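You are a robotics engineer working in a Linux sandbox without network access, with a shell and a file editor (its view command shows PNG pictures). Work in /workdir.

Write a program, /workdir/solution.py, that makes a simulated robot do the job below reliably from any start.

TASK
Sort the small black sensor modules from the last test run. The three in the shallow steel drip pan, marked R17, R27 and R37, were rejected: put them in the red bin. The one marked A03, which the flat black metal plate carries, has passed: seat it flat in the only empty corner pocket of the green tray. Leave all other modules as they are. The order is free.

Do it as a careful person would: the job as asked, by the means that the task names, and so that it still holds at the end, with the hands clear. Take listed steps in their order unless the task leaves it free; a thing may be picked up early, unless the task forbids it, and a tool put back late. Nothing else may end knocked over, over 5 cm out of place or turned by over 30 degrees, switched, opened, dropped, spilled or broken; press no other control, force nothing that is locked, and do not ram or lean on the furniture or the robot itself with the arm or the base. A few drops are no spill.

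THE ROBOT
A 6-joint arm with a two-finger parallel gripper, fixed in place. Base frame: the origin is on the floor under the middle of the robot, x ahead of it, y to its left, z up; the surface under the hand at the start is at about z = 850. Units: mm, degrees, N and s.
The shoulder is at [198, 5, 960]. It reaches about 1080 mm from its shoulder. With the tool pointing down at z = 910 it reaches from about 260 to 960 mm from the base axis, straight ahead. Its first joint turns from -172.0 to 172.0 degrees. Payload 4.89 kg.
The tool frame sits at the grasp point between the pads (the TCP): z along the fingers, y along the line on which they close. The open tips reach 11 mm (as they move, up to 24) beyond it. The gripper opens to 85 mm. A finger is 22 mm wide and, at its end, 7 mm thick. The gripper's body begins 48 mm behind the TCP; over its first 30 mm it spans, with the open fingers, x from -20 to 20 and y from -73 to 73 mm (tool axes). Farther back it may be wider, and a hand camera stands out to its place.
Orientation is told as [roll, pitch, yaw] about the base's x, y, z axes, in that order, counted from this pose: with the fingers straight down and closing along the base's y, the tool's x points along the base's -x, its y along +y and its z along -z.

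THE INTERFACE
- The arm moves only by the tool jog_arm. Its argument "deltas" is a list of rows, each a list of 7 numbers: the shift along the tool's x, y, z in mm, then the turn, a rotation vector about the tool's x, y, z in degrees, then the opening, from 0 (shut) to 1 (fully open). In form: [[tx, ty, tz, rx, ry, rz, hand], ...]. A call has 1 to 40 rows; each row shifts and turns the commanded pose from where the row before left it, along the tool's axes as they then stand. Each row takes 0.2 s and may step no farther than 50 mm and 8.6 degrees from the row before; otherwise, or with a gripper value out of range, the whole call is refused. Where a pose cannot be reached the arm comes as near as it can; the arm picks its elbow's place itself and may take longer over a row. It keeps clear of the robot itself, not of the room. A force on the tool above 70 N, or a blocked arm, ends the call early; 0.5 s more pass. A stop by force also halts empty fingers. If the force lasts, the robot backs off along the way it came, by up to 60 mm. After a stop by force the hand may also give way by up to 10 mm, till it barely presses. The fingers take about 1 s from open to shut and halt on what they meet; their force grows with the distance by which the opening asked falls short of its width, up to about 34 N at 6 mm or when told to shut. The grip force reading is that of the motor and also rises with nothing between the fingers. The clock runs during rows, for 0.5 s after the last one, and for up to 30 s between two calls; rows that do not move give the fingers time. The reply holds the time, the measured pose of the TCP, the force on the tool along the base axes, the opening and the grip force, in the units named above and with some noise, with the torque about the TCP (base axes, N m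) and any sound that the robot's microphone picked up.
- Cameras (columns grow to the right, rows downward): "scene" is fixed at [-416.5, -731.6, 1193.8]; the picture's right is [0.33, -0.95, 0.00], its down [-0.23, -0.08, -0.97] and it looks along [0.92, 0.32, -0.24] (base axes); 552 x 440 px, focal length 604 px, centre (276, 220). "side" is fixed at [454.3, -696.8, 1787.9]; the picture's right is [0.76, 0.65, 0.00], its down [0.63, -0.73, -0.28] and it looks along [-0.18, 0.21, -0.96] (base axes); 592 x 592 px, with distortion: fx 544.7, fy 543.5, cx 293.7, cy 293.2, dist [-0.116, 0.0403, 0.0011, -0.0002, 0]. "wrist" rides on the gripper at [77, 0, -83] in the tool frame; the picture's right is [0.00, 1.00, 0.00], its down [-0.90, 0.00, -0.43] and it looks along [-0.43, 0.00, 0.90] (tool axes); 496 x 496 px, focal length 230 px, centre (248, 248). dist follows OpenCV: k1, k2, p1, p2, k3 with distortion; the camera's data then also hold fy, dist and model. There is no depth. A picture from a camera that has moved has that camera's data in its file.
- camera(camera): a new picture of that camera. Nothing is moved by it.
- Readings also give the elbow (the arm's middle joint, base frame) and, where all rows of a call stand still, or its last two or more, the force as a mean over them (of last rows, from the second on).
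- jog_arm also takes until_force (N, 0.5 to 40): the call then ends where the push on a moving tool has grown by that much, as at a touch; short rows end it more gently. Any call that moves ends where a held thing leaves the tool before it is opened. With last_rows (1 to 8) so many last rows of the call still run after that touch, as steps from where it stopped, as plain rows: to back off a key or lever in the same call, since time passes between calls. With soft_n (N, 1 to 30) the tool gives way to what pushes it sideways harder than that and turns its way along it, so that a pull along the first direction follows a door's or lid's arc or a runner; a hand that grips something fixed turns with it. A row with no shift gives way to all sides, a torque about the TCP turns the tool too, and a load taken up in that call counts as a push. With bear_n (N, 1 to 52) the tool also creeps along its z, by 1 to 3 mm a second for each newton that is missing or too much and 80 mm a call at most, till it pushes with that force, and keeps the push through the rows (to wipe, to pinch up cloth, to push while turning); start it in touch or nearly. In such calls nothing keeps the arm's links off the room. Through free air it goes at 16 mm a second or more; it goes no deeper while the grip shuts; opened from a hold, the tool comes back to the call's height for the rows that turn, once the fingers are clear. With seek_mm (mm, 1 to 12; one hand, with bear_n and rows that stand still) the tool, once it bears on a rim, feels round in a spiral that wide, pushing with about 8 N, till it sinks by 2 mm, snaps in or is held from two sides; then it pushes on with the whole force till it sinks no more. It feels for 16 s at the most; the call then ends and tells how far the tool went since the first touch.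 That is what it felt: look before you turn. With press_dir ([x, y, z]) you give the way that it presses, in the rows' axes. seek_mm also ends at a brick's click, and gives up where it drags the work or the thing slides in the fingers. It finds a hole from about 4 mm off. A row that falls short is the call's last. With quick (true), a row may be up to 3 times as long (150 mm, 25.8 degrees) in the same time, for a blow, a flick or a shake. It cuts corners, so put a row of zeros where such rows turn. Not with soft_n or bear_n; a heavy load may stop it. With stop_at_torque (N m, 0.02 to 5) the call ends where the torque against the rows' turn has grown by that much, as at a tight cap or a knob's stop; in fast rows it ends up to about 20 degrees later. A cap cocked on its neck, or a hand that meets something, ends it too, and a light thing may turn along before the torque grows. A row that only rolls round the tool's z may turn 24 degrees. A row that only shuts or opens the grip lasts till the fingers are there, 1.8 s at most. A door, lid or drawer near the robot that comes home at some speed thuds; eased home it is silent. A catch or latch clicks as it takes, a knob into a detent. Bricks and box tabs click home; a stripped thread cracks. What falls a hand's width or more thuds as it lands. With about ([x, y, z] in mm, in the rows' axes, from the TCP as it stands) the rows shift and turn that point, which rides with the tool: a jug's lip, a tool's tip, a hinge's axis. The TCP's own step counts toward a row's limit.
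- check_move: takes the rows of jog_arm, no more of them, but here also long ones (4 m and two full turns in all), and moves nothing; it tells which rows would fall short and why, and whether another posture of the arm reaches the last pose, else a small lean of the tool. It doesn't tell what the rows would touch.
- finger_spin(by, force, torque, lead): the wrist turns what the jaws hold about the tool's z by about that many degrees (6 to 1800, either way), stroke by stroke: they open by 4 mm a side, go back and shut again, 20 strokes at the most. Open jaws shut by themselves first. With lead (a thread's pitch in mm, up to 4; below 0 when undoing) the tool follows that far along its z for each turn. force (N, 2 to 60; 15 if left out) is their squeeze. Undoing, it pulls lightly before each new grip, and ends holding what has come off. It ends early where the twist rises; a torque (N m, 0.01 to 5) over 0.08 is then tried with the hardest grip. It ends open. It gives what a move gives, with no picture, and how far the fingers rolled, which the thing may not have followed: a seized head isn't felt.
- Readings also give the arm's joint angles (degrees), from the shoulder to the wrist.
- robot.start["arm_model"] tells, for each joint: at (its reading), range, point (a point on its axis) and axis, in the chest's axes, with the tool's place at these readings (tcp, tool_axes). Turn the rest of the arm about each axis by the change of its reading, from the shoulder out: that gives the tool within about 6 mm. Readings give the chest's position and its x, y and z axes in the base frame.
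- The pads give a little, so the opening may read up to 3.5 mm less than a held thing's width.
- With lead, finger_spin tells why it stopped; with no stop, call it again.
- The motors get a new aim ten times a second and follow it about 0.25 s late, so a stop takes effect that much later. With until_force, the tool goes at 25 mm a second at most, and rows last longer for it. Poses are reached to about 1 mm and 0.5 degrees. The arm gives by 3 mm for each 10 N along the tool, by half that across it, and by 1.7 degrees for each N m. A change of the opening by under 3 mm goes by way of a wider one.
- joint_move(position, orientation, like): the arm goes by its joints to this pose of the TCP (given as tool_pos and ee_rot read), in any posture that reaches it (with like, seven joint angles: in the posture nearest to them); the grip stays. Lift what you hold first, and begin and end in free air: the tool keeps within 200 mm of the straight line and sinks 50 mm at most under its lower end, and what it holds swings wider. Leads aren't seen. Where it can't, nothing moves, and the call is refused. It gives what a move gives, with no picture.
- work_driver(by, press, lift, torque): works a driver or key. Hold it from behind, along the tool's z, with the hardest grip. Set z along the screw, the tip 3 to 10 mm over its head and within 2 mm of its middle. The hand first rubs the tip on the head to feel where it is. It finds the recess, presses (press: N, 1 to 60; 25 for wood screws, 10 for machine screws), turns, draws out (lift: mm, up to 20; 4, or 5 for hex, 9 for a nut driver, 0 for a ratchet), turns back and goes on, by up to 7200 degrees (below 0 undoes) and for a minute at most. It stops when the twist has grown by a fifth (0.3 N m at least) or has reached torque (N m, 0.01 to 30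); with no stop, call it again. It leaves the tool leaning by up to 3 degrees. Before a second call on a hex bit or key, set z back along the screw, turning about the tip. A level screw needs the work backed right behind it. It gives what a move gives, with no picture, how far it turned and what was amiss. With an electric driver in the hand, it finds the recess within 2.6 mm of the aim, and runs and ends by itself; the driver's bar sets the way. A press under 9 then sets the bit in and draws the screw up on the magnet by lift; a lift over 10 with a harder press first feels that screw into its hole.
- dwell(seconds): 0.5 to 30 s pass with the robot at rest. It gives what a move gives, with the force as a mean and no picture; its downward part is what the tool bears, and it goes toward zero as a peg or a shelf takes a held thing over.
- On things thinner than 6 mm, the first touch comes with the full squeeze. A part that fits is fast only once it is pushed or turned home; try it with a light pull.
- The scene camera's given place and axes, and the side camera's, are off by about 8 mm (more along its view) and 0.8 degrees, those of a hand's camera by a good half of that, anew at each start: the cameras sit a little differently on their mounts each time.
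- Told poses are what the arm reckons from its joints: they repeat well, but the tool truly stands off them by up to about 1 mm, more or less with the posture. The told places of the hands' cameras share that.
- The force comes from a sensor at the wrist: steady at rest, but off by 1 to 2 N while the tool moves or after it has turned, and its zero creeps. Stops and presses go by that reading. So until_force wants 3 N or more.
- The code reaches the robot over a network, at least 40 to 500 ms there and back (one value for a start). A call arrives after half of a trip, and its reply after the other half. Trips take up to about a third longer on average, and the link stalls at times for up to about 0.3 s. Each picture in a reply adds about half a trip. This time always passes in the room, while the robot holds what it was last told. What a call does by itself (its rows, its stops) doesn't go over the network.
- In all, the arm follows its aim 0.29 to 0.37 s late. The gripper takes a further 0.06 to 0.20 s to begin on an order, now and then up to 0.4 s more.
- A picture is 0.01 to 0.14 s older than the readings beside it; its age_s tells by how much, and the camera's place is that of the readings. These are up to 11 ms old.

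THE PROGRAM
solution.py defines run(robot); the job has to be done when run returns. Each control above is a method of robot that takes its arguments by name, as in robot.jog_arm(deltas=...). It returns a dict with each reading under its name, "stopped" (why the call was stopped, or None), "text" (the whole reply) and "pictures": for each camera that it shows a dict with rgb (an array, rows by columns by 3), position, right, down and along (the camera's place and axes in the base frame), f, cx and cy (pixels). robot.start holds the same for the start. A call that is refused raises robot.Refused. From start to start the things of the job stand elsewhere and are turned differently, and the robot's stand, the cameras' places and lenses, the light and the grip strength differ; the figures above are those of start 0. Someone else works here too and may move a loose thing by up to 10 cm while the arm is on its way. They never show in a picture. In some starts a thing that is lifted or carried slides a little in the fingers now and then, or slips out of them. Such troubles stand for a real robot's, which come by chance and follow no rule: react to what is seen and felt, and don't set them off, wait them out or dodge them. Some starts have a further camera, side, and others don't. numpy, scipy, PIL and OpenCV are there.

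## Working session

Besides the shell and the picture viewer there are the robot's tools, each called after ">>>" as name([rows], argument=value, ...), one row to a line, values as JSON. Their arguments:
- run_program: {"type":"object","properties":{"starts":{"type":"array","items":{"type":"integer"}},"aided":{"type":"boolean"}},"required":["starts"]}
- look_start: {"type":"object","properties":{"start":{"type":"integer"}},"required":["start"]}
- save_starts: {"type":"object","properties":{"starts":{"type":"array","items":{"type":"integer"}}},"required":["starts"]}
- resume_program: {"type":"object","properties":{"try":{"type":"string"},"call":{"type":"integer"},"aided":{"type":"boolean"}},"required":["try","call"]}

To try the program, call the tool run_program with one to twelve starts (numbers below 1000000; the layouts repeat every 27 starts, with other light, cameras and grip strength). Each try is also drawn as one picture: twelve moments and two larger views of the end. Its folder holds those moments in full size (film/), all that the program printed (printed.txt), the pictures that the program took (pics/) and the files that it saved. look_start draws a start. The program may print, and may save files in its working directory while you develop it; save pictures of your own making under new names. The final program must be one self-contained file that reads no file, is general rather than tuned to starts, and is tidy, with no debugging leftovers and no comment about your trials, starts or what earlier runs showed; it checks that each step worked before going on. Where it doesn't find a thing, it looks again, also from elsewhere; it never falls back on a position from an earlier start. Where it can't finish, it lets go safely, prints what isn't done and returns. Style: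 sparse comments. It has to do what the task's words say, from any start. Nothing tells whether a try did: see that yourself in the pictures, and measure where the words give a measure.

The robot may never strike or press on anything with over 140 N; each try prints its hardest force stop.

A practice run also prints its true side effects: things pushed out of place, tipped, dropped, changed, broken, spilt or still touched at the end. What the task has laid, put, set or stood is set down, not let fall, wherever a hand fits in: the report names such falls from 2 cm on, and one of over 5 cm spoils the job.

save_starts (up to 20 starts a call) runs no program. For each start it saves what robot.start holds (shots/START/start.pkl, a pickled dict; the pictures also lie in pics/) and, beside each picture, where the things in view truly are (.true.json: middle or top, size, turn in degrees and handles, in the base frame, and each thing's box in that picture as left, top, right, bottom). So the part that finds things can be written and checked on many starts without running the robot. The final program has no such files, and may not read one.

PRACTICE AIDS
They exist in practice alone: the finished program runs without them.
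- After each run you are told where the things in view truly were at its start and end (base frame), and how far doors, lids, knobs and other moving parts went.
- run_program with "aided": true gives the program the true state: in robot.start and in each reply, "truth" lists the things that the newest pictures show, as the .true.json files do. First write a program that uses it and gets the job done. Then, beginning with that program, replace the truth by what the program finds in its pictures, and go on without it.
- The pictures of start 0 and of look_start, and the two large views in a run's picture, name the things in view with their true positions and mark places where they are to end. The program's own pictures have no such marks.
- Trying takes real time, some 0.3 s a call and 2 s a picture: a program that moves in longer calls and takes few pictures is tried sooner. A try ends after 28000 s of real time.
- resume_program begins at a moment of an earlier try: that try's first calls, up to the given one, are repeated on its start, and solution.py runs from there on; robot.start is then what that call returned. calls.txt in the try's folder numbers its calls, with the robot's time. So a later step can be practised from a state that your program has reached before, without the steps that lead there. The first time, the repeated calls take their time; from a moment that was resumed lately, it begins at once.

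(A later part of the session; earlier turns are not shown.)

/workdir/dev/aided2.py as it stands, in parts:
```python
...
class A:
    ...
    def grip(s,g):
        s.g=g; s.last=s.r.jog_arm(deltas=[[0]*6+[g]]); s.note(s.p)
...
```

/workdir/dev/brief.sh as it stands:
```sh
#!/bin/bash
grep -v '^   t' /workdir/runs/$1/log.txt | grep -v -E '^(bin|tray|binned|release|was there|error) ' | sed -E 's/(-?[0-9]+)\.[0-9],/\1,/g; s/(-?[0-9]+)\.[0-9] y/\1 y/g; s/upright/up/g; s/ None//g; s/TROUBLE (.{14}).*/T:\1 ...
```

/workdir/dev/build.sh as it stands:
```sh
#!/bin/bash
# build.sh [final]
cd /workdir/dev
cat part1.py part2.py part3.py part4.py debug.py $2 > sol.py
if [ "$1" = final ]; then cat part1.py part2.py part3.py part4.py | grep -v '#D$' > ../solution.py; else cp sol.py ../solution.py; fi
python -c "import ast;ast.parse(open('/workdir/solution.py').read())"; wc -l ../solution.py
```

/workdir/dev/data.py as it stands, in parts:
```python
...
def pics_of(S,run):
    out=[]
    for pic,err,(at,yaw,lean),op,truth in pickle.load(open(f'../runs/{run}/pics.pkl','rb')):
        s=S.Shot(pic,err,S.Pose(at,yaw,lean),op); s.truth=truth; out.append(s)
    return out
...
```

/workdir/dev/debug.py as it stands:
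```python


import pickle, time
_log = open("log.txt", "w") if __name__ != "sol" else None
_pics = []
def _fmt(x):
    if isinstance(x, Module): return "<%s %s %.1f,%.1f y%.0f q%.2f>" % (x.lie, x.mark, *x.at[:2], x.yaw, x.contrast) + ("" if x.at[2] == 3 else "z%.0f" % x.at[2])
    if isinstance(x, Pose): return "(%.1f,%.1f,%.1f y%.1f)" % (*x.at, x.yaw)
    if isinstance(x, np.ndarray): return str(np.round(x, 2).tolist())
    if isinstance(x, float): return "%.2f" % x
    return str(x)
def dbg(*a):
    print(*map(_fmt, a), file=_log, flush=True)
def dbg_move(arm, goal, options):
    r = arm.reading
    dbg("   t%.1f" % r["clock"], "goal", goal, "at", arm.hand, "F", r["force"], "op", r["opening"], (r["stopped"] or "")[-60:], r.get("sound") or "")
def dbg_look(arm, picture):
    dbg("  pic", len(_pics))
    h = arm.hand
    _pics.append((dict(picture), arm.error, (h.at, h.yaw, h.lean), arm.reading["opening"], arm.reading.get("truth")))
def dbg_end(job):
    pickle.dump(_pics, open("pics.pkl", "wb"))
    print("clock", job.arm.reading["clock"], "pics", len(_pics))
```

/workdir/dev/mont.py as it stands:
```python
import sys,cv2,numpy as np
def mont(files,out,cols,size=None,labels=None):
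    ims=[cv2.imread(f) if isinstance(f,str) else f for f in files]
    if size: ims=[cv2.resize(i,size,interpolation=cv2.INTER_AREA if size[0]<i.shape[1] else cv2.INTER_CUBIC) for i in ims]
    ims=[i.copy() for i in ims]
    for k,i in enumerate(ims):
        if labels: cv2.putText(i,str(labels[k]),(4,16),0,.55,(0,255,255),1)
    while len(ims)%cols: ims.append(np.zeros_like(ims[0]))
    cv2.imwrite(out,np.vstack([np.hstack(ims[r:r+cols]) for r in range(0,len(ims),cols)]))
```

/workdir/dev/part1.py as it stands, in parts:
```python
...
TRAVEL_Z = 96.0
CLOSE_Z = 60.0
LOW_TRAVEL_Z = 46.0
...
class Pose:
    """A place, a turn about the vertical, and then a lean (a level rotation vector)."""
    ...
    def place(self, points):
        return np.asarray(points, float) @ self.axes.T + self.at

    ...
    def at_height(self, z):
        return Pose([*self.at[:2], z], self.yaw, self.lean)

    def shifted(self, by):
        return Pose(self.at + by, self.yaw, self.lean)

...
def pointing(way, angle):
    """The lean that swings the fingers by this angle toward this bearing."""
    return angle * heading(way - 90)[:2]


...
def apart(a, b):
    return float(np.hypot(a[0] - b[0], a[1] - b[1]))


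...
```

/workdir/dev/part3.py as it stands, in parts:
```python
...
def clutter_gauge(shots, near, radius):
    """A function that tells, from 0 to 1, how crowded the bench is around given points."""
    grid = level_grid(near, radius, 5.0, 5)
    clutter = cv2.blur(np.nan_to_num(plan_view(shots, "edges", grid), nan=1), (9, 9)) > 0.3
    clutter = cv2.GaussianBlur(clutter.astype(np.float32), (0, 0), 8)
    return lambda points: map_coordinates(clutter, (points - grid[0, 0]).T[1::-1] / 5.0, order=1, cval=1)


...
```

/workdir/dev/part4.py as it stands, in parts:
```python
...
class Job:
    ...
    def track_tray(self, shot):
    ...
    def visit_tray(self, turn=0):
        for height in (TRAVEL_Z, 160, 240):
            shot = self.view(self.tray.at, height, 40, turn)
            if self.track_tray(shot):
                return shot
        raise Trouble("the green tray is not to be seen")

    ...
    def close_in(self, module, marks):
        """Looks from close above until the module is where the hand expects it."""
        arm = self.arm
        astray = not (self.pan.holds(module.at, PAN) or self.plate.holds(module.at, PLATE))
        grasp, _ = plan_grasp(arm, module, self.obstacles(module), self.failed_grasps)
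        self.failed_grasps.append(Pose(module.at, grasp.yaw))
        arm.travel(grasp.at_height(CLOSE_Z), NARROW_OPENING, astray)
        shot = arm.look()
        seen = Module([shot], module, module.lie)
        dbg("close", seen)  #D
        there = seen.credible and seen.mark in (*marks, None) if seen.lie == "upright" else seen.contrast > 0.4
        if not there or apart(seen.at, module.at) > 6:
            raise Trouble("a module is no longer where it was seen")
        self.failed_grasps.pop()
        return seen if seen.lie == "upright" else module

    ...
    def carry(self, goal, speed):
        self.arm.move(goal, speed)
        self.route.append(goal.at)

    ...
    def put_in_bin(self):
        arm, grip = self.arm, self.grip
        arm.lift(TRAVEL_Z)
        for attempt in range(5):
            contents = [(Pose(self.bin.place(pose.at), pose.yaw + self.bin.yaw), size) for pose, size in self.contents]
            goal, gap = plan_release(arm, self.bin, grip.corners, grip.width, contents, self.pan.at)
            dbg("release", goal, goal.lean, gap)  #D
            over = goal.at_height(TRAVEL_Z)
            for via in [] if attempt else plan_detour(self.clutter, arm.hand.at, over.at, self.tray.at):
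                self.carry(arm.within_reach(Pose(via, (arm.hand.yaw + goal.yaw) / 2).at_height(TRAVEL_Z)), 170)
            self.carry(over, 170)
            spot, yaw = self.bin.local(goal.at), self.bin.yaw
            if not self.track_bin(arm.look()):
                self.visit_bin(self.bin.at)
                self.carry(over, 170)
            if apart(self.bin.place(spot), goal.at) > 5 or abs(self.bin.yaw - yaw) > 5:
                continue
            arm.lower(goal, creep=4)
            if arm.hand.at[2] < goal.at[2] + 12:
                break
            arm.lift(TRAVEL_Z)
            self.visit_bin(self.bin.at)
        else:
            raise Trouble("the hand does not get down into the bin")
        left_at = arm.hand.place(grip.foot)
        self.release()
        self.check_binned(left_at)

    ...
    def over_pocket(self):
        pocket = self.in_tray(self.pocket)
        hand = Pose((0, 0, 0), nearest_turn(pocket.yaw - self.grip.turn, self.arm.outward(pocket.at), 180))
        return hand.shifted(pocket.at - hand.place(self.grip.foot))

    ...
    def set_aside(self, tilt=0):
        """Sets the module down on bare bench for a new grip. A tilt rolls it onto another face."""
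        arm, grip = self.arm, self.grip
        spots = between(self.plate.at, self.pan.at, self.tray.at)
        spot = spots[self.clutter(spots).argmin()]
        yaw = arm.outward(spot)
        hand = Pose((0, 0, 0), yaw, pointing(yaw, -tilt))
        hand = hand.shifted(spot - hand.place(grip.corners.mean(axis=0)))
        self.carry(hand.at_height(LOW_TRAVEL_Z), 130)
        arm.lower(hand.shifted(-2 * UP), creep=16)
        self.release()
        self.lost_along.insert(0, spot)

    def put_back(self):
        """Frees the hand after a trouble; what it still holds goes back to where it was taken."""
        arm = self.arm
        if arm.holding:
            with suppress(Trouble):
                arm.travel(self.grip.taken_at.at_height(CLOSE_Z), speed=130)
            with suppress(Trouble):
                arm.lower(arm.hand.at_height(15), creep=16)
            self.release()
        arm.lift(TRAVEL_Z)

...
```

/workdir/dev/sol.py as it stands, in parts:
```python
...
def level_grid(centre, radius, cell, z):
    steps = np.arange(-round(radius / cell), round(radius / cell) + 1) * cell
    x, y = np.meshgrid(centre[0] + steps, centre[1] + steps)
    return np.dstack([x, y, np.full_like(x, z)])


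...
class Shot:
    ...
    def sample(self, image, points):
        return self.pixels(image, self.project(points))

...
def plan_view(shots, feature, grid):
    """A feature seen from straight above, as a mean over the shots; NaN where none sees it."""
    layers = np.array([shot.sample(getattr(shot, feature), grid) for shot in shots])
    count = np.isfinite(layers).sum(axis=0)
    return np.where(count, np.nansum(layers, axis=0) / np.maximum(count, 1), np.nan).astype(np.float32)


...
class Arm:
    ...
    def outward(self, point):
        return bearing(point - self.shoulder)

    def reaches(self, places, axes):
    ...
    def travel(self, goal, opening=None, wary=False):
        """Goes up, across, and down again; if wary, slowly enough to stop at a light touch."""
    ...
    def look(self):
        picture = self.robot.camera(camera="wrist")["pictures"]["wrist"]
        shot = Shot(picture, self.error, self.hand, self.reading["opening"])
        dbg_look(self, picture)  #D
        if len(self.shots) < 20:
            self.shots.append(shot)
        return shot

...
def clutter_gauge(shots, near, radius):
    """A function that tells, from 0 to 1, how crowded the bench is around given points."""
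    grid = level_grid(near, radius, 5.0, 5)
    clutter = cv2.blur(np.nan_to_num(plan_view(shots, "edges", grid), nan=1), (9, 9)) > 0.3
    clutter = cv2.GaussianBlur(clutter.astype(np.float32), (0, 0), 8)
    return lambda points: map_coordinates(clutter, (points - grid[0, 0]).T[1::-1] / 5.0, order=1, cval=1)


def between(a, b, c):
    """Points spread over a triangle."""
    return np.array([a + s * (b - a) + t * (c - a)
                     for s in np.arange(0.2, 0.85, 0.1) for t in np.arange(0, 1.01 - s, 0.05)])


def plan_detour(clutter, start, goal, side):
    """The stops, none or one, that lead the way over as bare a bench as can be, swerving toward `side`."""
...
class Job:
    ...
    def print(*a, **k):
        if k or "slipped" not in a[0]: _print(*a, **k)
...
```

```bash
cd /workdir/dev; ./brief.sh 015_start0 260; echo; grep -n -B4 'ended early' ../runs/015_start0/log.txt | cut -c1-200 | head -50
```

```text
  pic 0 []
 1 []
 2 []
 3 [];survey True [3.17, -2.06, -4, 0, -0.34, -0, -0.5] pan (303,-474,0 y45.0) plate (148,-602,0 y48.0) tray (225,-805,0 y136.0) [604.56, -619.84, 15.0]
 4 [];pockets [(39, -54.0)] 5
 5 []
 6 [];search <up A03 148,-601 y315 q-0.58> +0
 7 [];close <up A03 148,-601 y314 q-0.14>;grip (148,-601,27 y-45.6) ground 3.10 tips 5.65 op 14.80;T:the module sli
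 8 [];search <up A03 148,-600 y315 q-0.57> +0
 9 [];close <up A03 149,-601 y314 q-0.22>;grip (149,-601,27 y-45.8) ground 3.23 tips 5.91 op 14.80;INJECT;T:the module sli
 10 [(183, -655, 4, -136, 0)];search <up 182,-653 y313 q0.80> +0
 11 [(183, -655, 4, -136, 0)]
 12 [(183, -655, 4, -136, 0)];examine <up 183,-654 y314 q0.80>
 13 [(183, -655, 4, -136, 0)];close <up A03 182,-654 y314 q0.91>;grip (182,-654,27 y-46.3) ground 0.34 tips 2.81 op 14.80;INJECT;T:the module sli
 14 [(235, -738, 7, -138, 0)];search +0
 15 [(235, -738, 7, -138, 0)];search <up A03 235,-739 y312 q0.25> +0
 16 [(235, -738, 7, -138, 0)];seated? <up A03 234,-739 y312 q0.38> [0.57, -0.28, 0.0] -1.40
 17 [(235, -738, 7, -138, 0)];seated? <up A03 234,-738 y312 q-0.26> [0, -0.49, 0.0] -1.28
 18 [(235, -738, 7, -138, 0)];close <up A03 235,-739 y312 q0.19>;grip (235,-739,27 y-48.0) ground 7.67 tips 8.05 op 14.80;INJECT;T:the module sli
 19 [(265, -640, 4, -164, 0)];search +0
 20 [(265, -640, 4, -164, 0)];search <up 263,-639 y286 q0.81> +0
 21 [(265, -640, 4, -164, 0)]
 22 [(265, -640, 4, -164, 0)];examine <up 265,-639 y286 q0.83>
 23 [(225, -558, 4, -164, 0)];close <up 265,-630 y344 q-0.14>;T:a module is no
 24 [(225, -558, 4, -164, 0)];search +0
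 25 [(225, -558, 4, -164, 0)];search <up A03 224,-558 y286 q0.86> +0
 26 [(225, -558, 4, -164, 0)];close <up A03 224,-557 y287 q0.84>;grip (224,-557,27 y-73.5) ground 0.30 tips 2.57 op 14.80;INJECT;T:the module sli
 27 [(244, -694, 7, 76, 90)];search +0
 28 [(244, -694, 7, 76, 90)];search +1
 29 [(244, -694, 7, 76, 90)];search <side 243,-691 y131 q0.95> +0
 30 [(244, -694, 7, 76, 90)]
 31 [(244, -694, 7, 76, 90)];examine <side 243,-694 y136 q0.98>z0
 32 [(244, -694, 7, 76, 90)];close <side 244,-693 y138 q0.83>z0;grip (247,-690,26 y-134.2) ground 0.48 tips 0.71 op 25.90;INJECT;T:the module sli;T:a move ended e;T:a move ended e
 33 [(246, -693, 7, 141, 90)];search +0
 34 [(246, -693, 7, 141, 90)];search +1
 35 [(246, -693, 7, 141, 90)];search <side 246,-690 y137 q0.92> +0
 36 [(246, -693, 7, 141, 90)]
 37 [(246, -693, 7, 141, 90)];examine <side 246,-693 y142 q0.98>z0
 38 [(246, -693, 7, 141, 90)];close <side 246,-693 y141 q0.96>z0;grip (249,-689,26 y-128.5) ground 0.46 tips 0.72 op 25.90;T:a move ended e;T:a move ended e
 39 [(279, -647, 4, -18, 0)];search +0
 40 [(279, -647, 4, -18, 0)];search <up 277,-644 y74 q0.40> +1
 41 [(279, -647, 4, -18, 0)]
 42 [(279, -647, 4, -18, 0)];examine <up 277,-646 y71 q0.88>
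 43 [(279, -647, 4, -18, 0)];close <up 279,-646 y71 q0.92>;T:a module is no
 44 [(279, -647, 4, -18, 0)];search +0
 45 [(279, -647, 4, -18, 0)];search <up 278,-646 y72 q0.40> +1
 46 [(279, -647, 4, -18, 0)]
 47 [(279, -647, 4, -18, 0)];examine <up 277,-646 y71 q0.88>
 48 [(279, -647, 4, -18, 0)];close <up 277,-646 y72 q0.90>;grip (277,-646,27 y-18.2) ground 0.44 tips 2.62 op 25.90
 49 [(236, -740, 24, -134, 0)]
 50 [(233, -848, 73, -79, 0)]
 51 [(236, -738, 22, -134, 0)]
 52 [(234, -845, 73, -79, 1)]
 53 []
 54 [(234, -845, 73, -79, 0)]
 55 []
 56 [(234, -845, 69, -78, 0)]
 57 []
 58 [(233, -846, 69, -79, 0)];T:the module cou;

170-   t261.3 goal (270.3,-658.3,46.0 y-72.3) at (267.2,-655.8,45.0 y-76.0) F [-0.3, 0.0, -4.1] op 0.00  
171-TROUBLE the module slipped out of the fingers
172-   t262.4 goal (267.2,-655.8,96.0 y-76.0) at (266.9,-654.6,51.1 y-76.0) F [-0.5, -0.2, -4.2] op 0.00  
173-   t263.6 goal (266.9,-654.6,96.0 y-76.0) at (266.3,-653.0,61.9 y-75.8) F [-0.5, -0.8, -4.7] op 0.00  
174:TROUBLE a move ended early (None)
175-   t264.6 goal (266.3,-653.0,96.0 y-75.8) at (266.2,-651.9,69.9 y-75.8) F [-0.3, -0.5, -4.8] op 0.00  
176-   t265.9 goal (266.2,-651.9,96.0 y-75.8) at (265.3,-649.5,82.6 y-75.8) F [-0.9, -0.9, -4.2] op 0.00  
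177:TROUBLE a move ended early (None)
--
206-   t320.5 goal (271.0,-658.1,46.0 y-72.3) at (268.6,-655.1,45.1 y-76.0) F [-0.1, -0.2, -4.0] op 25.90  
207-   t321.6 goal (271.0,-658.1,7.1 y-72.3) at (268.6,-655.1,45.0 y-76.0) F [0.0, 0.0, 0.0] op 25.90  
208-   t323.0 goal (268.6,-655.1,45.0 y-76.0) at (268.5,-655.1,45.0 y-75.8) F [0.0, 0.1, 0.4] op 32.80  
209-   t324.2 goal (268.5,-655.1,96.0 y-75.8) at (268.2,-654.2,55.1 y-75.8) F [0.3, -0.2, -0.1] op 32.80  
210:TROUBLE a move ended early (None)
211-   t325.4 goal (268.2,-654.2,96.0 y-75.8) at (267.6,-651.9,65.5 y-75.8) F [0.1, -0.4, -0.6] op 32.80  
212-   t326.5 goal (267.6,-651.9,96.0 y-75.8) at (267.1,-650.7,73.7 y-75.8) F [0.2, 0.0, -0.4] op 32.80  
213:TROUBLE a move ended early (None)
```

```bash
cd /workdir/dev; cat show.py; python show.py 015_start0:13,43,48,49,50,51
```

```text
import sys,pickle,cv2,numpy as np
from mont import mont
ims=[];lab=[]
for a in sys.argv[1:]:
    r,i=a.split(':'); P=pickle.load(open(f'../runs/{r}/pics.pkl','rb'))
    for k in map(int,i.split(',')): ims.append(np.ascontiguousarray(np.asarray(P[k][0]['rgb'],np.uint8)[:400,:,::-1])); lab.append(f'{r[9:]}:{k}')
mont(ims,'/tmp/m.png',min(len(ims),3),None,lab)Traceback (most recent call last):
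  File "/workdir/dev/show.py", line 5, in <module>
    r,i=a.split(':'); P=pickle.load(open(f'../runs/{r}/pics.pkl','rb'))
                                    ~~~~^^^^^^^^^^^^^^^^^^^^^^^^^^^^^^
FileNotFoundError: [Errno 2] No such file or directory: '../runs/015_start0/pics.pkl'
```

View /tmp/m.png

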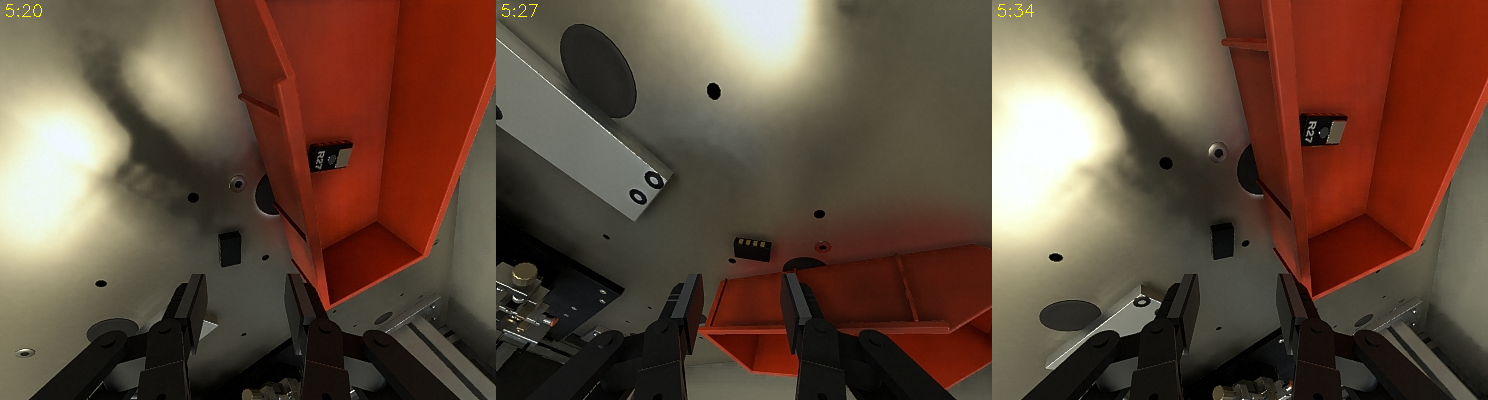

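```bash
cd /workdir/dev; ls ../runs/015_start0/pics | head -8; ls ../runs/015_start0/pics/*.png | wc -l; cat > show2.py <<'E'
import sys,glob,cv2,numpy as np
from mont import mont
ims=[];lab=[]
for a in sys.argv[1:]:
    r,i=a.split(':'); F=sorted(glob.glob(f'../runs/{r}/pics/*wrist.png'))[1:]
    for k in map(int,i.split(',')): ims.append(np.ascontiguousarray(cv2.imread(F[k])[:400])); lab.append(f'{r[9:]}:{k}')
mont(ims,'/tmp/m.png',min(len(ims),3),None,lab)
E
python show2.py 015_start0:13,43,48,49,50,51
```

```text
000_scene.json
000_scene.png
000_side.json
000_side.png
000_wrist.json
000_wrist.png
002_wrist.json
002_wrist.png
62
```

View /tmp/m.png

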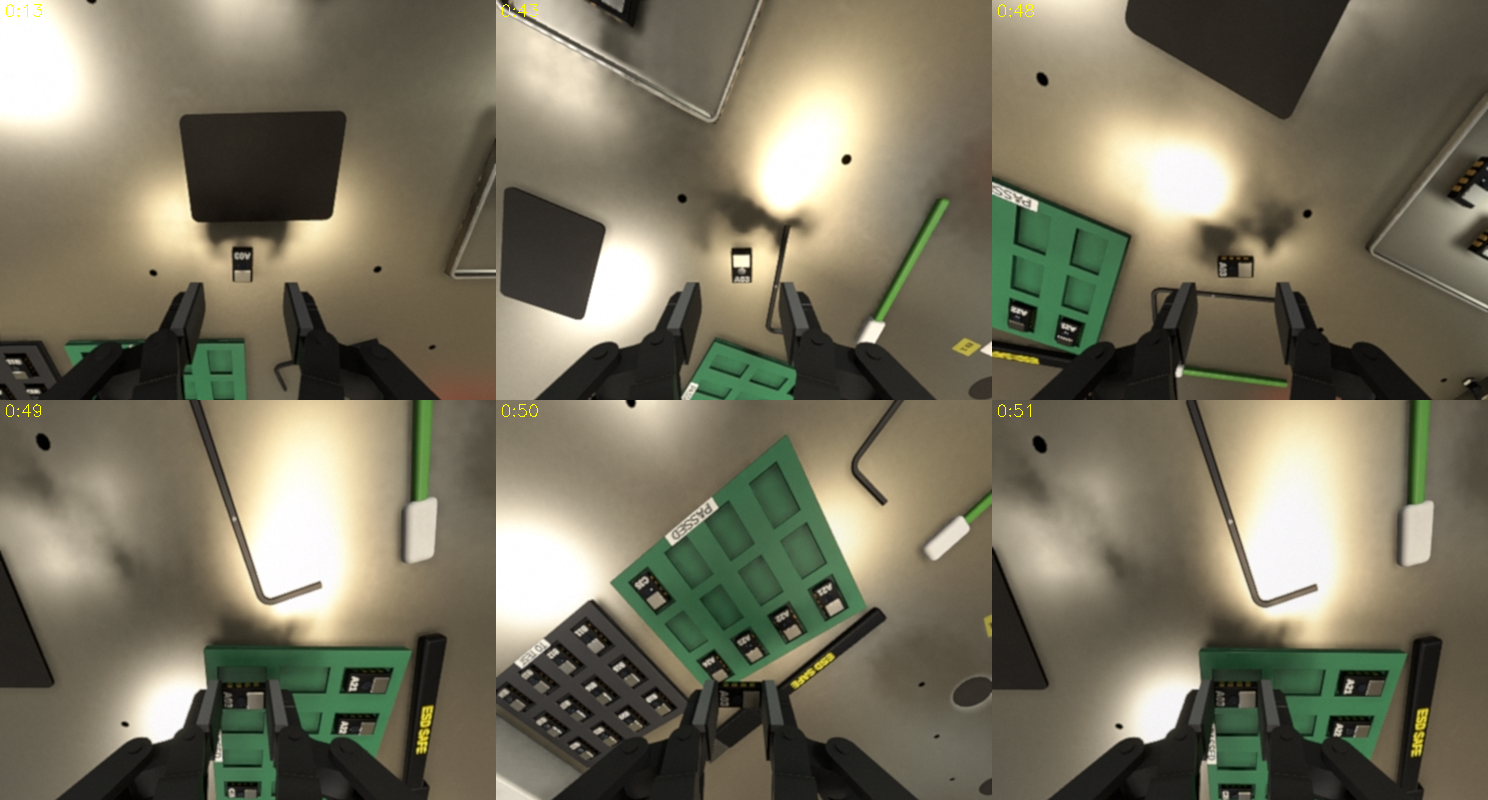

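```bash
cd /workdir/dev; grep -h -E 'seat rise|seat tips|seated\?' ../runs/015_start{4,6,8}/log.txt | cut -c1-120; grep -h 'seat rise' ../runs/01[0-4]*/log.txt | tr '\n' ' '; ./brief.sh 015_start6 200 | tail -n +7 | head -60
```

```text
seated? <upright A03 199.2,-702.8 y144 q0.40> [0.78, -0.55, 0.0] 0.01
seated? <upright A03 199.3,-702.8 y144 q0.08> [0.48, -0.72, 0.0] 0.08
seat tips 7.70 5.06
seated? <upright A03 200.1,-705.3 y137 q0.52> [-1.07, 0.49, 0.0] -0.97
seated? <upright A03 200.6,-704.8 y135 q0.45> [-1.77, -0.22, 0.0] -0.48
seat rise -0.31
seat tips 6.88 4.28
seated? <upright A03 234.2,-740.0 y313 q0.49> [0.36, 0.76, 0.0] -1.27
seated? <upright A03 234.0,-739.8 y316 q0.09> [0.09, 0.31, 0.0] -2.16
seat rise 0.03
seat tips 7.11 4.74
seated? <upright A03 271.5,-773.3 y314 q0.31> [-0.37, -1.08, 0.0] -1.22
seated? <upright A03 271.6,-773.5 y315 q-0.12> [-0.79, -0.61, 0.0] -1.49
seat rise -1.19
 6 [];search <up A03 148,-601 y314 q-0.51> +0
 7 [];close <up A03 148,-601 y315 q-0.16>;grip (148,-601,27 y-44.5) ground 2.62 tips 5.49 op 14.70;INJECT;T:the module sli
 8 [];search +0
 9 [];search <up A03 185,-661 y315 q0.87> +0
 10 [];close <up A03 184,-660 y315 q0.96>;grip (184,-660,27 y-44.7) ground -0.07 tips 2.50 op 14.70;INJECT;T:the module sli
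 11 [(264, -761, 11, -9, 167)];search +0
 12 [(264, -761, 11, -9, 167)];search <back 265,-763 y81 q0.98> +0
 13 [(264, -761, 11, -9, 167)]
 14 [(264, -761, 11, -9, 167)];examine <back 263,-761 y82 q0.96>z7
 15 [(264, -761, 11, -9, 167)];close <back 263,-762 y83 q0.91>z7;grip (258,-760,33 y-8.1) ground 7.10 tips 7.43 op 26.90;INJECT;T:the module sli;T:a move ended e;T:a move ended e
 16 [(275, -727, 7, -114, 90)];search +0
 17 [(275, -727, 7, -114, 90)];search <side 274,-726 y58 q0.92> +0
 18 [(275, -727, 7, -114, 90)]
 19 [(275, -727, 7, -114, 90)];examine <side 275,-728 y60 q0.86>z0
 20 [(275, -727, 7, -114, 90)];close <side 275,-728 y59 q0.93>z0;grip (280,-730,26 y-30.0) ground 7.07 tips 7.00 op 25.90;INJECT;T:the module sli;T:a move ended e
 21 [(274, -676, 4, 116, 0)];search +0
 22 [(274, -676, 4, 116, 0)];search <up 273,-674 y206 q0.87> +0
 23 [(274, -676, 4, 116, 0)]
 24 [(274, -676, 4, 116, 0)];examine <up A03 273,-675 y206 q0.86>
 25 [(274, -676, 4, 116, 0)];close <up A03 275,-675 y206 q0.94>;grip (275,-675,27 y-153.7) ground 3.34 tips 6.05 op 14.70;INJECT;T:the module sli
 26 [(258, -702, 4, 164, 0)];search +0
 27 [(258, -702, 4, 164, 0)];search <up A03 257,-701 y253 q0.75> +0
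 28 [(258, -702, 4, 164, 0)];close <up A03 258,-701 y254 q0.78>;grip (258,-701,27 y-105.6) ground -0.11 tips 2.55 op 14.70
 29 [(234, -739, 23, -134, 0)];heldz19 True [1.17, -0.62, -27.23] [0.72, -0.43, -27.23] 360.06 358.80;seat tips 6.88 4.28
 30 [];seated? <up A03 234,-740 y313 q0.49> [0.36, 0.76, 0.0] -1.27
 31 [];seated? <up A03 234,-739 y316 q0.09> [0.09, 0.31, 0.0] -2.16;seat rise 0.03;
```

```bash
cd /workdir/dev; python - <<'E'
import re
p=open('part4.py').read()
def rep(a,b):
    global p
    assert p.count(a)==1,(a,p.count(a)); p=p.replace(a,b)
rep('''        there = seen.credible and seen.mark in (*marks, None) if seen.lie == "upright" else seen.contrast > 0.4
        if not there or apart(seen.at, module.at) > 6:
''','''        there = seen.credible or seen.contrast > (0.7 if seen.lie == "upright" else 0.4)
        if not there or seen.mark not in (*marks, None) or apart(seen.at, module.at) > 6:
''')
rep('''        arm, grip = self.arm, self.grip
        for _ in range(5):
            self.carry(self.over_pocket().at_height(LOW_TRAVEL_Z), 130)
            shot, hand = arm.look(), arm.hand
            if not self.track_tray(shot):
                self.visit_tray()
''','''        arm, grip = self.arm, self.grip
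        visited = None
        for _ in range(5):
            self.carry(self.over_pocket().at_height(LOW_TRAVEL_Z), 130)
            shot, hand = arm.look(), arm.hand
            if not (self.track_tray(shot) or visited):
                visited = self.visit_tray()
''')
rep('''        yaw = arm.outward(spot)
        hand = Pose((0, 0, 0), yaw, pointing(yaw, -tilt))
        hand = hand.shifted(spot - hand.place(grip.corners.mean(axis=0)))
        self.carry(''','''        for turn in (0, -30, 30, -60, 60, -90):
            yaw = arm.outward(spot) + turn
            hand = Pose((0, 0, 0), yaw, pointing(yaw, -tilt))
            hand = hand.shifted(spot - hand.place(grip.corners.mean(axis=0)))
            if arm.reaches(hand.at_height(TRAVEL_Z).at, hand.axes):
                break
        self.carry(''')
rep('''                arm.travel(self.grip.taken_at.at_height(CLOSE_Z), speed=130)
''','''                arm.travel(self.grip.taken_at.at_height(CLOSE_Z))
''')
open('part4.py','w').write(p)
E
python -m pyflakes --version; python -m pylint --version; cat data.py | head -50
```

```text
import pickle,numpy as np,cv2,time,sys,importlib
from mont import mont
np.set_printoptions(precision=2,suppress=True,linewidth=200)
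def shots_of(S,path):
    L=pickle.load(open(path,'rb')); out=[]
    for tag,r,rd in L:
        R=S.Rotation.from_euler('xyz',rd['ee_rot'],degrees=True); z=R.apply([0,0,1]); ax=np.cross([0,0,1],z); n=np.linalg.norm(ax)
        lean=ax/max(n,1e-9)*np.degrees(np.arctan2(n,z[2])); yaw=S.bearing((S.Rotation.from_rotvec(lean,degrees=True).inv()*R).apply([1,0,0]))
        s=S.Shot(r['pictures']['wrist'],hand=S.Pose(np.array(rd['tool_pos'])-[0,0,850],yaw,lean[:2]),opening=rd['opening']); s.tag=tag; s.truth=r['truth']; out.append(s)
    e=S.calibrate(out)
    for s in out: s.correct(e)
    return out
def true(s,name):
    return [(np.array(t.get('centre',t.get('top')))-[0,0,850],t['yaw'],t.get('tilt')) for t in s.truth if name in t['name']]
def pics_of(S,run):
    out=[]
    for pic,err,(at,yaw,lean),op,truth in pickle.load(open(f'../runs/{run}/pics.pkl','rb')):
        s=S.Shot(pic,err,S.Pose(at,yaw,lean),op); s.truth=truth; out.append(s)
    return out
def logged(run,kinds=('search','close','seated?')):
    import re
    out=[]; k=None
    for l in open(f'../runs/{run}/log.txt'):
        if l.startswith('  pic'): k=int(l.split()[1])
        elif l.split()[0] in kinds:
            out.append((k,l.split()[0],[(m[0],m[1],float(m[2]),float(m[3]),float(m[4]),float(m[5])) for m in re.findall(r'<(\w+) (\w+) ([-\d.]+),([-\d.]+) y([-\d.]+) q([-\d.]+)>',l)]))
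    return out
python3.13: No module named pyflakes
python3.13: No module named pylint
```

```bash
cd /workdir/dev; ./build.sh >/dev/null; ls ../runs/*/pics.pkl | tr '\n' ' '; cat > t13.py <<'E'
from data import *
import sol as S, re, glob
ims=[];lab=[]
for run in ['012_start40','012_start43','012_start45','012_start48','012_start50','015_start6']:
    try: sh=pics_of(S,run)[:6]
    except FileNotFoundError: continue
    l=[l for l in open(f'../runs/{run}/log.txt') if l.startswith('survey')][0]
    P={k:np.array([float(x),float(y),0]) for k,x,y in re.findall(r'(\w+) \(([-\d.]+),([-\d.]+)',l)}
    grid=S.level_grid((P['pan']+P['tray'])/2,240,1.0,3)
    im=np.dstack([np.nan_to_num(sh[3].sample(sh[3].rgb[...,c],grid)) for c in (2,1,0)]).astype(np.uint8)
    spots=S.between(P['plate'],P['pan'],P['tray'])
    cl=S.clutter_gauge(sh,P['pan'],650)
    g=S.level_grid(P['pan'],650,5.0,5)
    e=np.nan_to_num(S.plan_view(sh,'edges',g),nan=1)
    c=cv2.GaussianBlur(np.maximum(cv2.blur(e,(9,9))>0.3,e>0.3).astype(np.float32),(0,0),8)
    cl2=lambda points: S.map_coordinates(c,(points-g[0,0]).T[1::-1]/5.0,order=1,cval=1)
    for s in spots: cv2.circle(im,tuple((s-grid[0,0])[:2].astype(int).tolist()),1,(255,0,0),-1)
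    for f,col in ((cl,(0,0,255)),(cl2,(0,255,255))):
        cv2.circle(im,tuple((spots[f(spots).argmin()]-grid[0,0])[:2].astype(int).tolist()),7,col,2)
    ims.append(np.ascontiguousarray(im[::-1])); lab.append(run)
mont(ims,'/tmp/m.png',3,None,lab)
E
python t13.py
```

```text
../runs/011_start2/pics.pkl ../runs/011_start3/pics.pkl ../runs/012_start40/pics.pkl ../runs/012_start41/pics.pkl ../runs/012_start42/pics.pkl ../runs/012_start43/pics.pkl ../runs/012_start44/pics.pkl ../runs/012_start45/pics.pkl ../runs/012_start46/pics.pkl ../runs/012_start47/pics.pkl ../runs/012_start48/pics.pkl ../runs/012_start49/pics.pkl ../runs/012_start50/pics.pkl ../runs/012_start51/pics.pkl ../runs/013_start11/pics.pkl ../runs/013_start12/pics.pkl ../runs/013_start3/pics.pkl ../runs/013_start5/pics.pkl ../runs/013_start7/pics.pkl ../runs/013_start9/pics.pkl ../runs/014_start1/pics.pkl ../runs/014_start11/pics.pkl ../runs/014_start21/pics.pkl ../runs/014_start22/pics.pkl ../runs/014_start5/pics.pkl ../runs/014_start7/pics.pkl ../runs/015_start4/pics.pkl ../runs/015_start6/pics.pkl ../runs/015_start8/pics.pkl 
```

View /tmp/m.png

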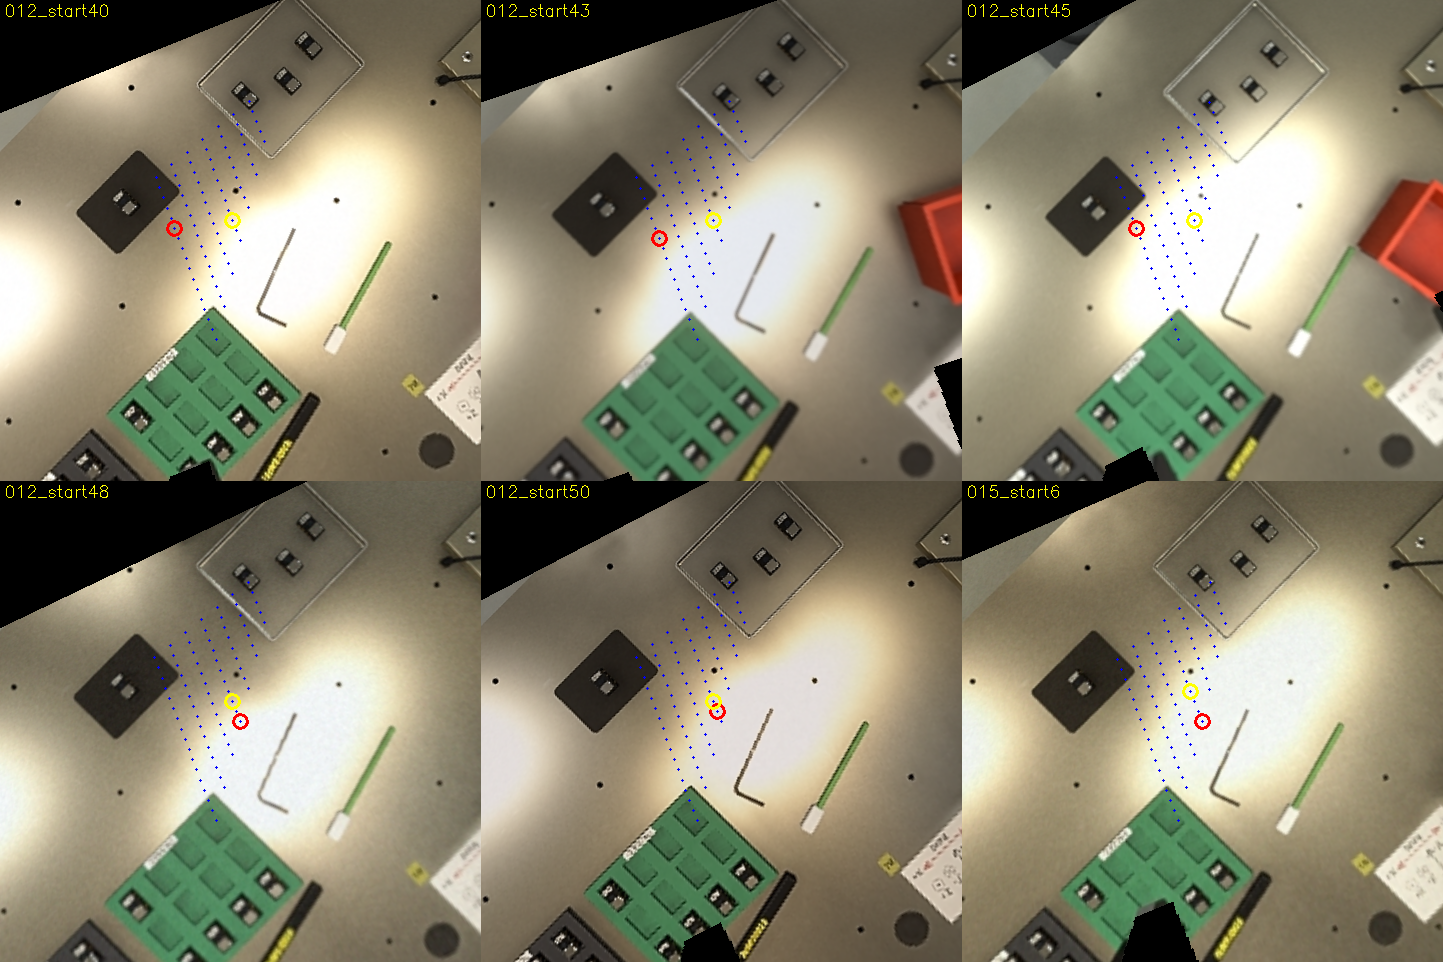

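```bash
cd /workdir/dev; cat > t14.py <<'E'
from data import *
import sol as S, re, glob
for run in ['012_start40','012_start43','012_start45','012_start48','012_start50','015_start6','013_start5','013_start7','014_start22']:
    sh=pics_of(S,run)[:6]
    L=list(open(f'../runs/{run}/log.txt'))
    l=[l for l in L if l.startswith('survey')][0]+[l for l in L if l.startswith('bin (')][0]
    P={k:np.array([float(x),float(y),0]) for k,x,y in re.findall(r'(\w+) \(([-\d.]+),([-\d.]+)',l)}
    spots=S.between(P['plate'],P['pan'],P['tray'])
    cl=S.clutter_gauge(sh,P['pan'],650)
    g=S.level_grid(P['pan'],650,5.0,5)
    e=np.nan_to_num(S.plan_view(sh,'edges',g),nan=1)
    c=cv2.GaussianBlur(np.maximum(cv2.blur(e,(9,9))>0.3,e/2).astype(np.float32),(0,0),8)
    cl2=lambda points: S.map_coordinates(c,(points-g[0,0]).T[1::-1]/5.0,order=1,cval=1)
    print(run,[((spots[f(spots).argmin()]-P['plate'])[:2].round(),[(v-P['plate'])[:2].round() for v in S.plan_detour(f,P['pan'],P['bin'],P['tray'])]) for f in (cl,cl2)])
E
python t14.py | sed 's/array//g'
```

```text
012_start40 [(([ 50., -25.]), []), (([ 92., -30.]), [])]
012_start43 [(([ 54., -35.]), []), (([ 92., -30.]), [])]
012_start45 [(([ 50., -25.]), []), (([112., -28.]), [])]
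012_start48 [(([117., -39.]), [([321.,   7.])]), (([113., -29.]), [([321.,   7.])])]
012_start50 [(([112., -29.]), [([337.,  26.])]), (([108., -19.]), [([333.,  10.])])]
015_start6 [(([115., -38.]), [([369.,   8.])]), (([107., -17.]), [([365.,  -8.])])]
013_start5 [(([112., -28.]), [([342.,   9.])]), (([ 93., -31.]), [([342.,   9.])])]
013_start7 [(([116., -38.]), [([378.,   6.])]), (([123.,  -5.]), [([327.,   4.])])]
014_start22 [(([118., -38.]), [([323.,  14.])]), (([ 94., -31.]), [([323.,  14.])])]
```

```bash
cd /workdir/dev; python - <<'E'
def edit(f,pairs):
    p=open(f).read()
    for a,b in pairs:
        assert p.count(a)==1,(a,p.count(a)); p=p.replace(a,b)
    open(f,'w').write(p)
edit('part3.py',[('''    clutter = cv2.blur(np.nan_to_num(plan_view(shots, "edges", grid), nan=1), (9, 9)) > 0.3
    clutter = cv2.GaussianBlur(clutter.astype(np.float32), (0, 0), 8)
''','''    edges = np.nan_to_num(plan_view(shots, "edges", grid), nan=1)
    clutter = cv2.GaussianBlur(np.maximum(cv2.blur(edges, (9, 9)) > 0.3, edges / 2), (0, 0), 8)
''')])
E
./build.sh dev inject2.py
```

```text
1373 ../solution.py
```

>>> run_program(starts=[0,6,13,14], aided=true)

```text
start 0: the program ran to its end; ended at 540 s after 229 calls; force stops 0; side effects: none; picture: runs/016_start0/film.png
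truly, at the start (base frame, mm): rejected sensor module middle [332.0, -445.0, 858.0], turned -135.0 degrees; red reject bin middle [584.0, -619.0, 875.0], turned 47.0 degrees; rejected sensor module middle [311.0, -481.0, 858.0], turned -135.0 degrees; rejected sensor module middle [269.0, -495.0, 858.0], turned -135.0 degrees; sensor module middle [149.0, -601.0, 857.0], turned -135.0 degrees; green tray front left pocket top [235.0, -738.0, 853.0], turned -135.0 degrees; steel drip pan middle [304.0, -474.0, 854.0], turned -135.0 degrees; black shim plate middle [149.0, -601.0, 851.0], turned -135.0 degrees; hex key middle [311.0, -679.0, 852.0], turned -115.0 degrees; foam swab middle [382.0, -697.0, 854.0], turned -120.0 degrees; sensor module middle [291.0, -795.0, 857.0], turned -135.0 degrees; green module tray middle [225.0, -805.0, 854.0], turned -135.0 degrees; sensor module middle [159.0, -815.0, 857.0], turned -135.0 degrees; sensor module middle [266.0, -820.0, 857.0], turned -135.0 degrees
truly, at the end (base frame, mm): rejected sensor module middle [332.0, -445.0, 858.0], turned -135.0 degrees; red reject bin middle [584.0, -619.0, 875.0], turned 47.0 degrees; rejected sensor module middle [311.0, -481.0, 858.0], turned -135.0 degrees; rejected sensor module middle [269.0, -495.0, 858.0], turned -135.0 degrees; sensor module middle [235.0, -739.0, 857.0], turned -135.0 degrees; green tray front left pocket top [235.0, -738.0, 853.0], turned -135.0 degrees; sensor module middle [266.0, -820.0, 857.0], turned -135.0 degrees; sensor module middle [240.0, -846.0, 857.0], turned -135.0 degrees; sensor module middle [291.0, -795.0, 857.0], turned -135.0 degrees; green module tray middle [225.0, -805.0, 854.0], turned -135.0 degrees; sensor module middle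 [215.0, -871.0, 857.0], turned -135.0 degrees; sensor module middle [159.0, -815.0, 857.0], turned -135.0 degrees; antistatic dust brush middle [276.0, -891.0, 854.0], turned -123.0 degrees; sensor module middle [168.0, -918.0, 857.0], turned -135.0 degrees; sensor module middle [139.0, -890.0, 857.0], turned -135.0 degrees; hex key middle [311.0, -679.0, 852.0], turned -115.0 degrees
truly, parts that move: left station flow knob turns from 0 (shut) to 270 (open) degrees: 0 at the start, 0 to 0 on the way, 0 at the end; top drawer slides from 0 (shut) to 380 (open) mm: 0 at the start, 0 to 0 on the way, 0 at the end
Trying again: A03 does not lie flat in its pocket.
Not done: only 0 of the rejected modules are known to be in the red bin.
clock 539.6 pics 59

start 6: the program ran to its end; ended at 485 s after 221 calls; force stops 0; side effects: nest part right was dropped, not set down; sensor module was let fall 5 cm into its place; picture: runs/016_start6/film.png
truly, at the start (base frame, mm): rejected sensor module middle [332.0, -445.0, 858.0], turned -135.0 degrees; red reject bin middle [709.0, -479.0, 875.0], turned 7.0 degrees; rejected sensor module middle [311.0, -481.0, 858.0], turned -135.0 degrees; rejected sensor module middle [269.0, -495.0, 858.0], turned -135.0 degrees; sensor module middle [149.0, -601.0, 857.0], turned -135.0 degrees; green tray front left pocket top [235.0, -738.0, 853.0], turned -135.0 degrees; black shim plate middle [149.0, -601.0, 851.0], turned -135.0 degrees; sensor module middle [159.0, -815.0, 857.0], turned -135.0 degrees; sensor module middle [111.0, -862.0, 857.0], turned -135.0 degrees; sensor module middle [86.0, -888.0, 857.0], turned -135.0 degrees; steel drip pan middle [304.0, -474.0, 854.0], turned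 -135.0 degrees; hex key middle [311.0, -679.0, 852.0], turned -115.0 degrees; green module tray middle [225.0, -805.0, 854.0], turned -135.0 degrees; sensor module middle [60.0, -913.0, 857.0], turned -135.0 degrees
truly, at the end (base frame, mm): rejected sensor module middle [332.0, -445.0, 858.0], turned -135.0 degrees; red reject bin middle [709.0, -479.0, 875.0], turned 7.0 degrees; rejected sensor module middle [311.0, -481.0, 858.0], turned -135.0 degrees; rejected sensor module middle [269.0, -495.0, 858.0], turned -135.0 degrees; sensor module middle [235.0, -739.0, 857.0], turned 44.0 degrees; green tray front left pocket top [235.0, -738.0, 853.0], turned -135.0 degrees; sensor module middle [266.0, -820.0, 857.0], turned -135.0 degrees; sensor module middle [240.0, -845.0, 857.0], turned -135.0 degrees; sensor module middle [291.0, -795.0, 857.0], turned -135.0 degrees; green module tray middle [225.0, -805.0, 854.0], turned -135.0 degrees; sensor module middle [215.0, -871.0, 857.0], turned -135.0 degrees; sensor module middle [159.0, -815.0, 857.0], turned -135.0 degrees; antistatic dust brush middle [276.0, -891.0, 854.0], turned -123.0 degrees; sensor module middle [168.0, -918.0, 857.0], turned -135.0 degrees; sensor module middle [139.0, -890.0, 857.0], turned -135.0 degrees; hex key middle [318.0, -678.0, 852.0], turned -107.0 degrees
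truly, parts that move: left station flow knob turns from 0 (shut) to 270 (open) degrees: 0 at the start, 0 to 0 on the way, 0 at the end; top drawer slides from 0 (shut) to 380 (open) mm: 0 at the start, 0 to 0 on the way, 0 at the end
Trying again: the fingers missed the module.
Trying again: a module is no longer where it was seen.
Not done: only 0 of the rejected modules are known to be in the red bin.
clock 484.6 pics 59

start 13: the program ran to its end; ended at 446 s after 182 calls; force stops 0; side effects: none; picture: runs/016_start13/film.png
truly, at the start (base frame, mm): rejected sensor module middle [332.0, -445.0, 858.0], turned -135.0 degrees; red reject bin middle [593.0, -700.0, 875.0], turned -119.0 degrees; rejected sensor module middle [311.0, -481.0, 858.0], turned -135.0 degrees; rejected sensor module middle [269.0, -495.0, 858.0], turned -135.0 degrees; sensor module middle [149.0, -601.0, 857.0], turned -135.0 degrees; green tray front left pocket top [235.0, -738.0, 853.0], turned -135.0 degrees; steel drip pan middle [304.0, -474.0, 854.0], turned -135.0 degrees; black shim plate middle [149.0, -601.0, 851.0], turned -135.0 degrees; hex key middle [311.0, -679.0, 852.0], turned -115.0 degrees; foam swab middle [382.0, -697.0, 854.0], turned -120.0 degrees; green module tray middle [225.0, -805.0, 854.0], turned -135.0 degrees; sensor module middle [291.0, -795.0, 857.0], turned -135.0 degrees; sensor module middle [159.0, -815.0, 857.0], turned -135.0 degrees
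truly, at the end (base frame, mm): rejected sensor module middle [332.0, -445.0, 858.0], turned -135.0 degrees; red reject bin middle [593.0, -700.0, 875.0], turned -119.0 degrees; rejected sensor module middle [311.0, -481.0, 858.0], turned -135.0 degrees; rejected sensor module middle [269.0, -495.0, 858.0], turned -135.0 degrees; sensor module middle [235.0, -739.0, 857.0], turned 46.0 degrees; green tray front left pocket top [235.0, -738.0, 853.0], turned -135.0 degrees; sensor module middle [266.0, -820.0, 857.0], turned -135.0 degrees; sensor module middle [240.0, -846.0, 857.0], turned -135.0 degrees; sensor module middle [291.0, -795.0, 857.0], turned -135.0 degrees; green module tray middle [225.0, -805.0, 854.0], turned -135.0 degrees; sensor module middle [215.0, -871.0, 857.0], turned -135.0 degrees; sensor module middle [159.0, -815.0, 857.0], turned -135.0 degrees; antistatic dust brush middle [276.0, -891.0, 854.0], turned -123.0 degrees; sensor module middle [168.0, -918.0, 857.0], turned -135.0 degrees; sensor module middle [139.0, -890.0, 857.0], turned -135.0 degrees; hex key middle [311.0, -679.0, 852.0], turned -115.0 degrees
truly, parts that move: left station flow knob turns from 0 (shut) to 270 (open) degrees: 0 at the start, 0 to 0 on the way, 0 at the end; left station pusher slides from 0 (shut) to 24 (open) mm: 0 at the start, 0 to 0 on the way, 0 at the end; left station micrometer knob turns from 0 (shut) to 4320 (open) degrees: 0 at the start, 0 to 0 on the way, 0 at the end
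Not done: only 0 of the rejected modules are known to be in the red bin.
clock 445.9 pics 47

start 14: the program ran to its end; ended at 347 s after 126 calls; force stops 0; side effects: nest part right was dropped, not set down; sensor module was let fall 6 cm into its place; picture: runs/016_start14/film.png
truly, at the start (base frame, mm): rejected sensor module middle [368.0, -481.0, 858.0], turned -135.0 degrees; red reject bin middle [696.0, -542.0, 875.0], turned -147.0 degrees; rejected sensor module middle [346.0, -516.0, 858.0], turned -135.0 degrees; rejected sensor module middle [304.0, -530.0, 858.0], turned -135.0 degrees; sensor module middle [184.0, -636.0, 857.0], turned -135.0 degrees; green tray front left pocket top [270.0, -774.0, 853.0], turned -135.0 degrees; steel drip pan middle [339.0, -509.0, 854.0], turned -135.0 degrees
truly, at the end (base frame, mm): rejected sensor module middle [368.0, -481.0, 858.0], turned -135.0 degrees; red reject bin middle [696.0, -542.0, 875.0], turned -147.0 degrees; rejected sensor module middle [346.0, -516.0, 858.0], turned -135.0 degrees; rejected sensor module middle [304.0, -530.0, 858.0], turned -135.0 degrees; sensor module middle [271.0, -774.0, 857.0], turned 45.0 degrees; green tray front left pocket top [270.0, -774.0, 853.0], turned -135.0 degrees; sensor module middle [301.0, -855.0, 857.0], turned -135.0 degrees; sensor module middle [327.0, -830.0, 857.0], turned -135.0 degrees; sensor module middle [276.0, -881.0, 857.0], turned -135.0 degrees; green module tray middle [260.0, -840.0, 854.0], turned -135.0 degrees; sensor module middle [250.0, -906.0, 857.0], turned -135.0 degrees; sensor module middle [194.0, -850.0, 857.0], turned -135.0 degrees; antistatic dust brush middle [311.0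, -926.0, 854.0], turned -123.0 degrees; hex key middle [346.0, -714.0, 852.0], turned -115.0 degrees; sensor module middle [203.0, -954.0, 857.0], turned -135.0 degrees; sensor module middle [175.0, -926.0, 857.0], turned -135.0 degrees
truly, parts that move: left station flow knob turns from 0 (shut) to 270 (open) degrees: 0 at the start, 0 to 0 on the way, 0 at the end; top drawer slides from 0 (shut) to 380 (open) mm: 0 at the start, 0 to 0 on the way, 0 at the end
Not done: only 0 of the rejected modules are known to be in the red bin.
clock 347.1 pics 34
```

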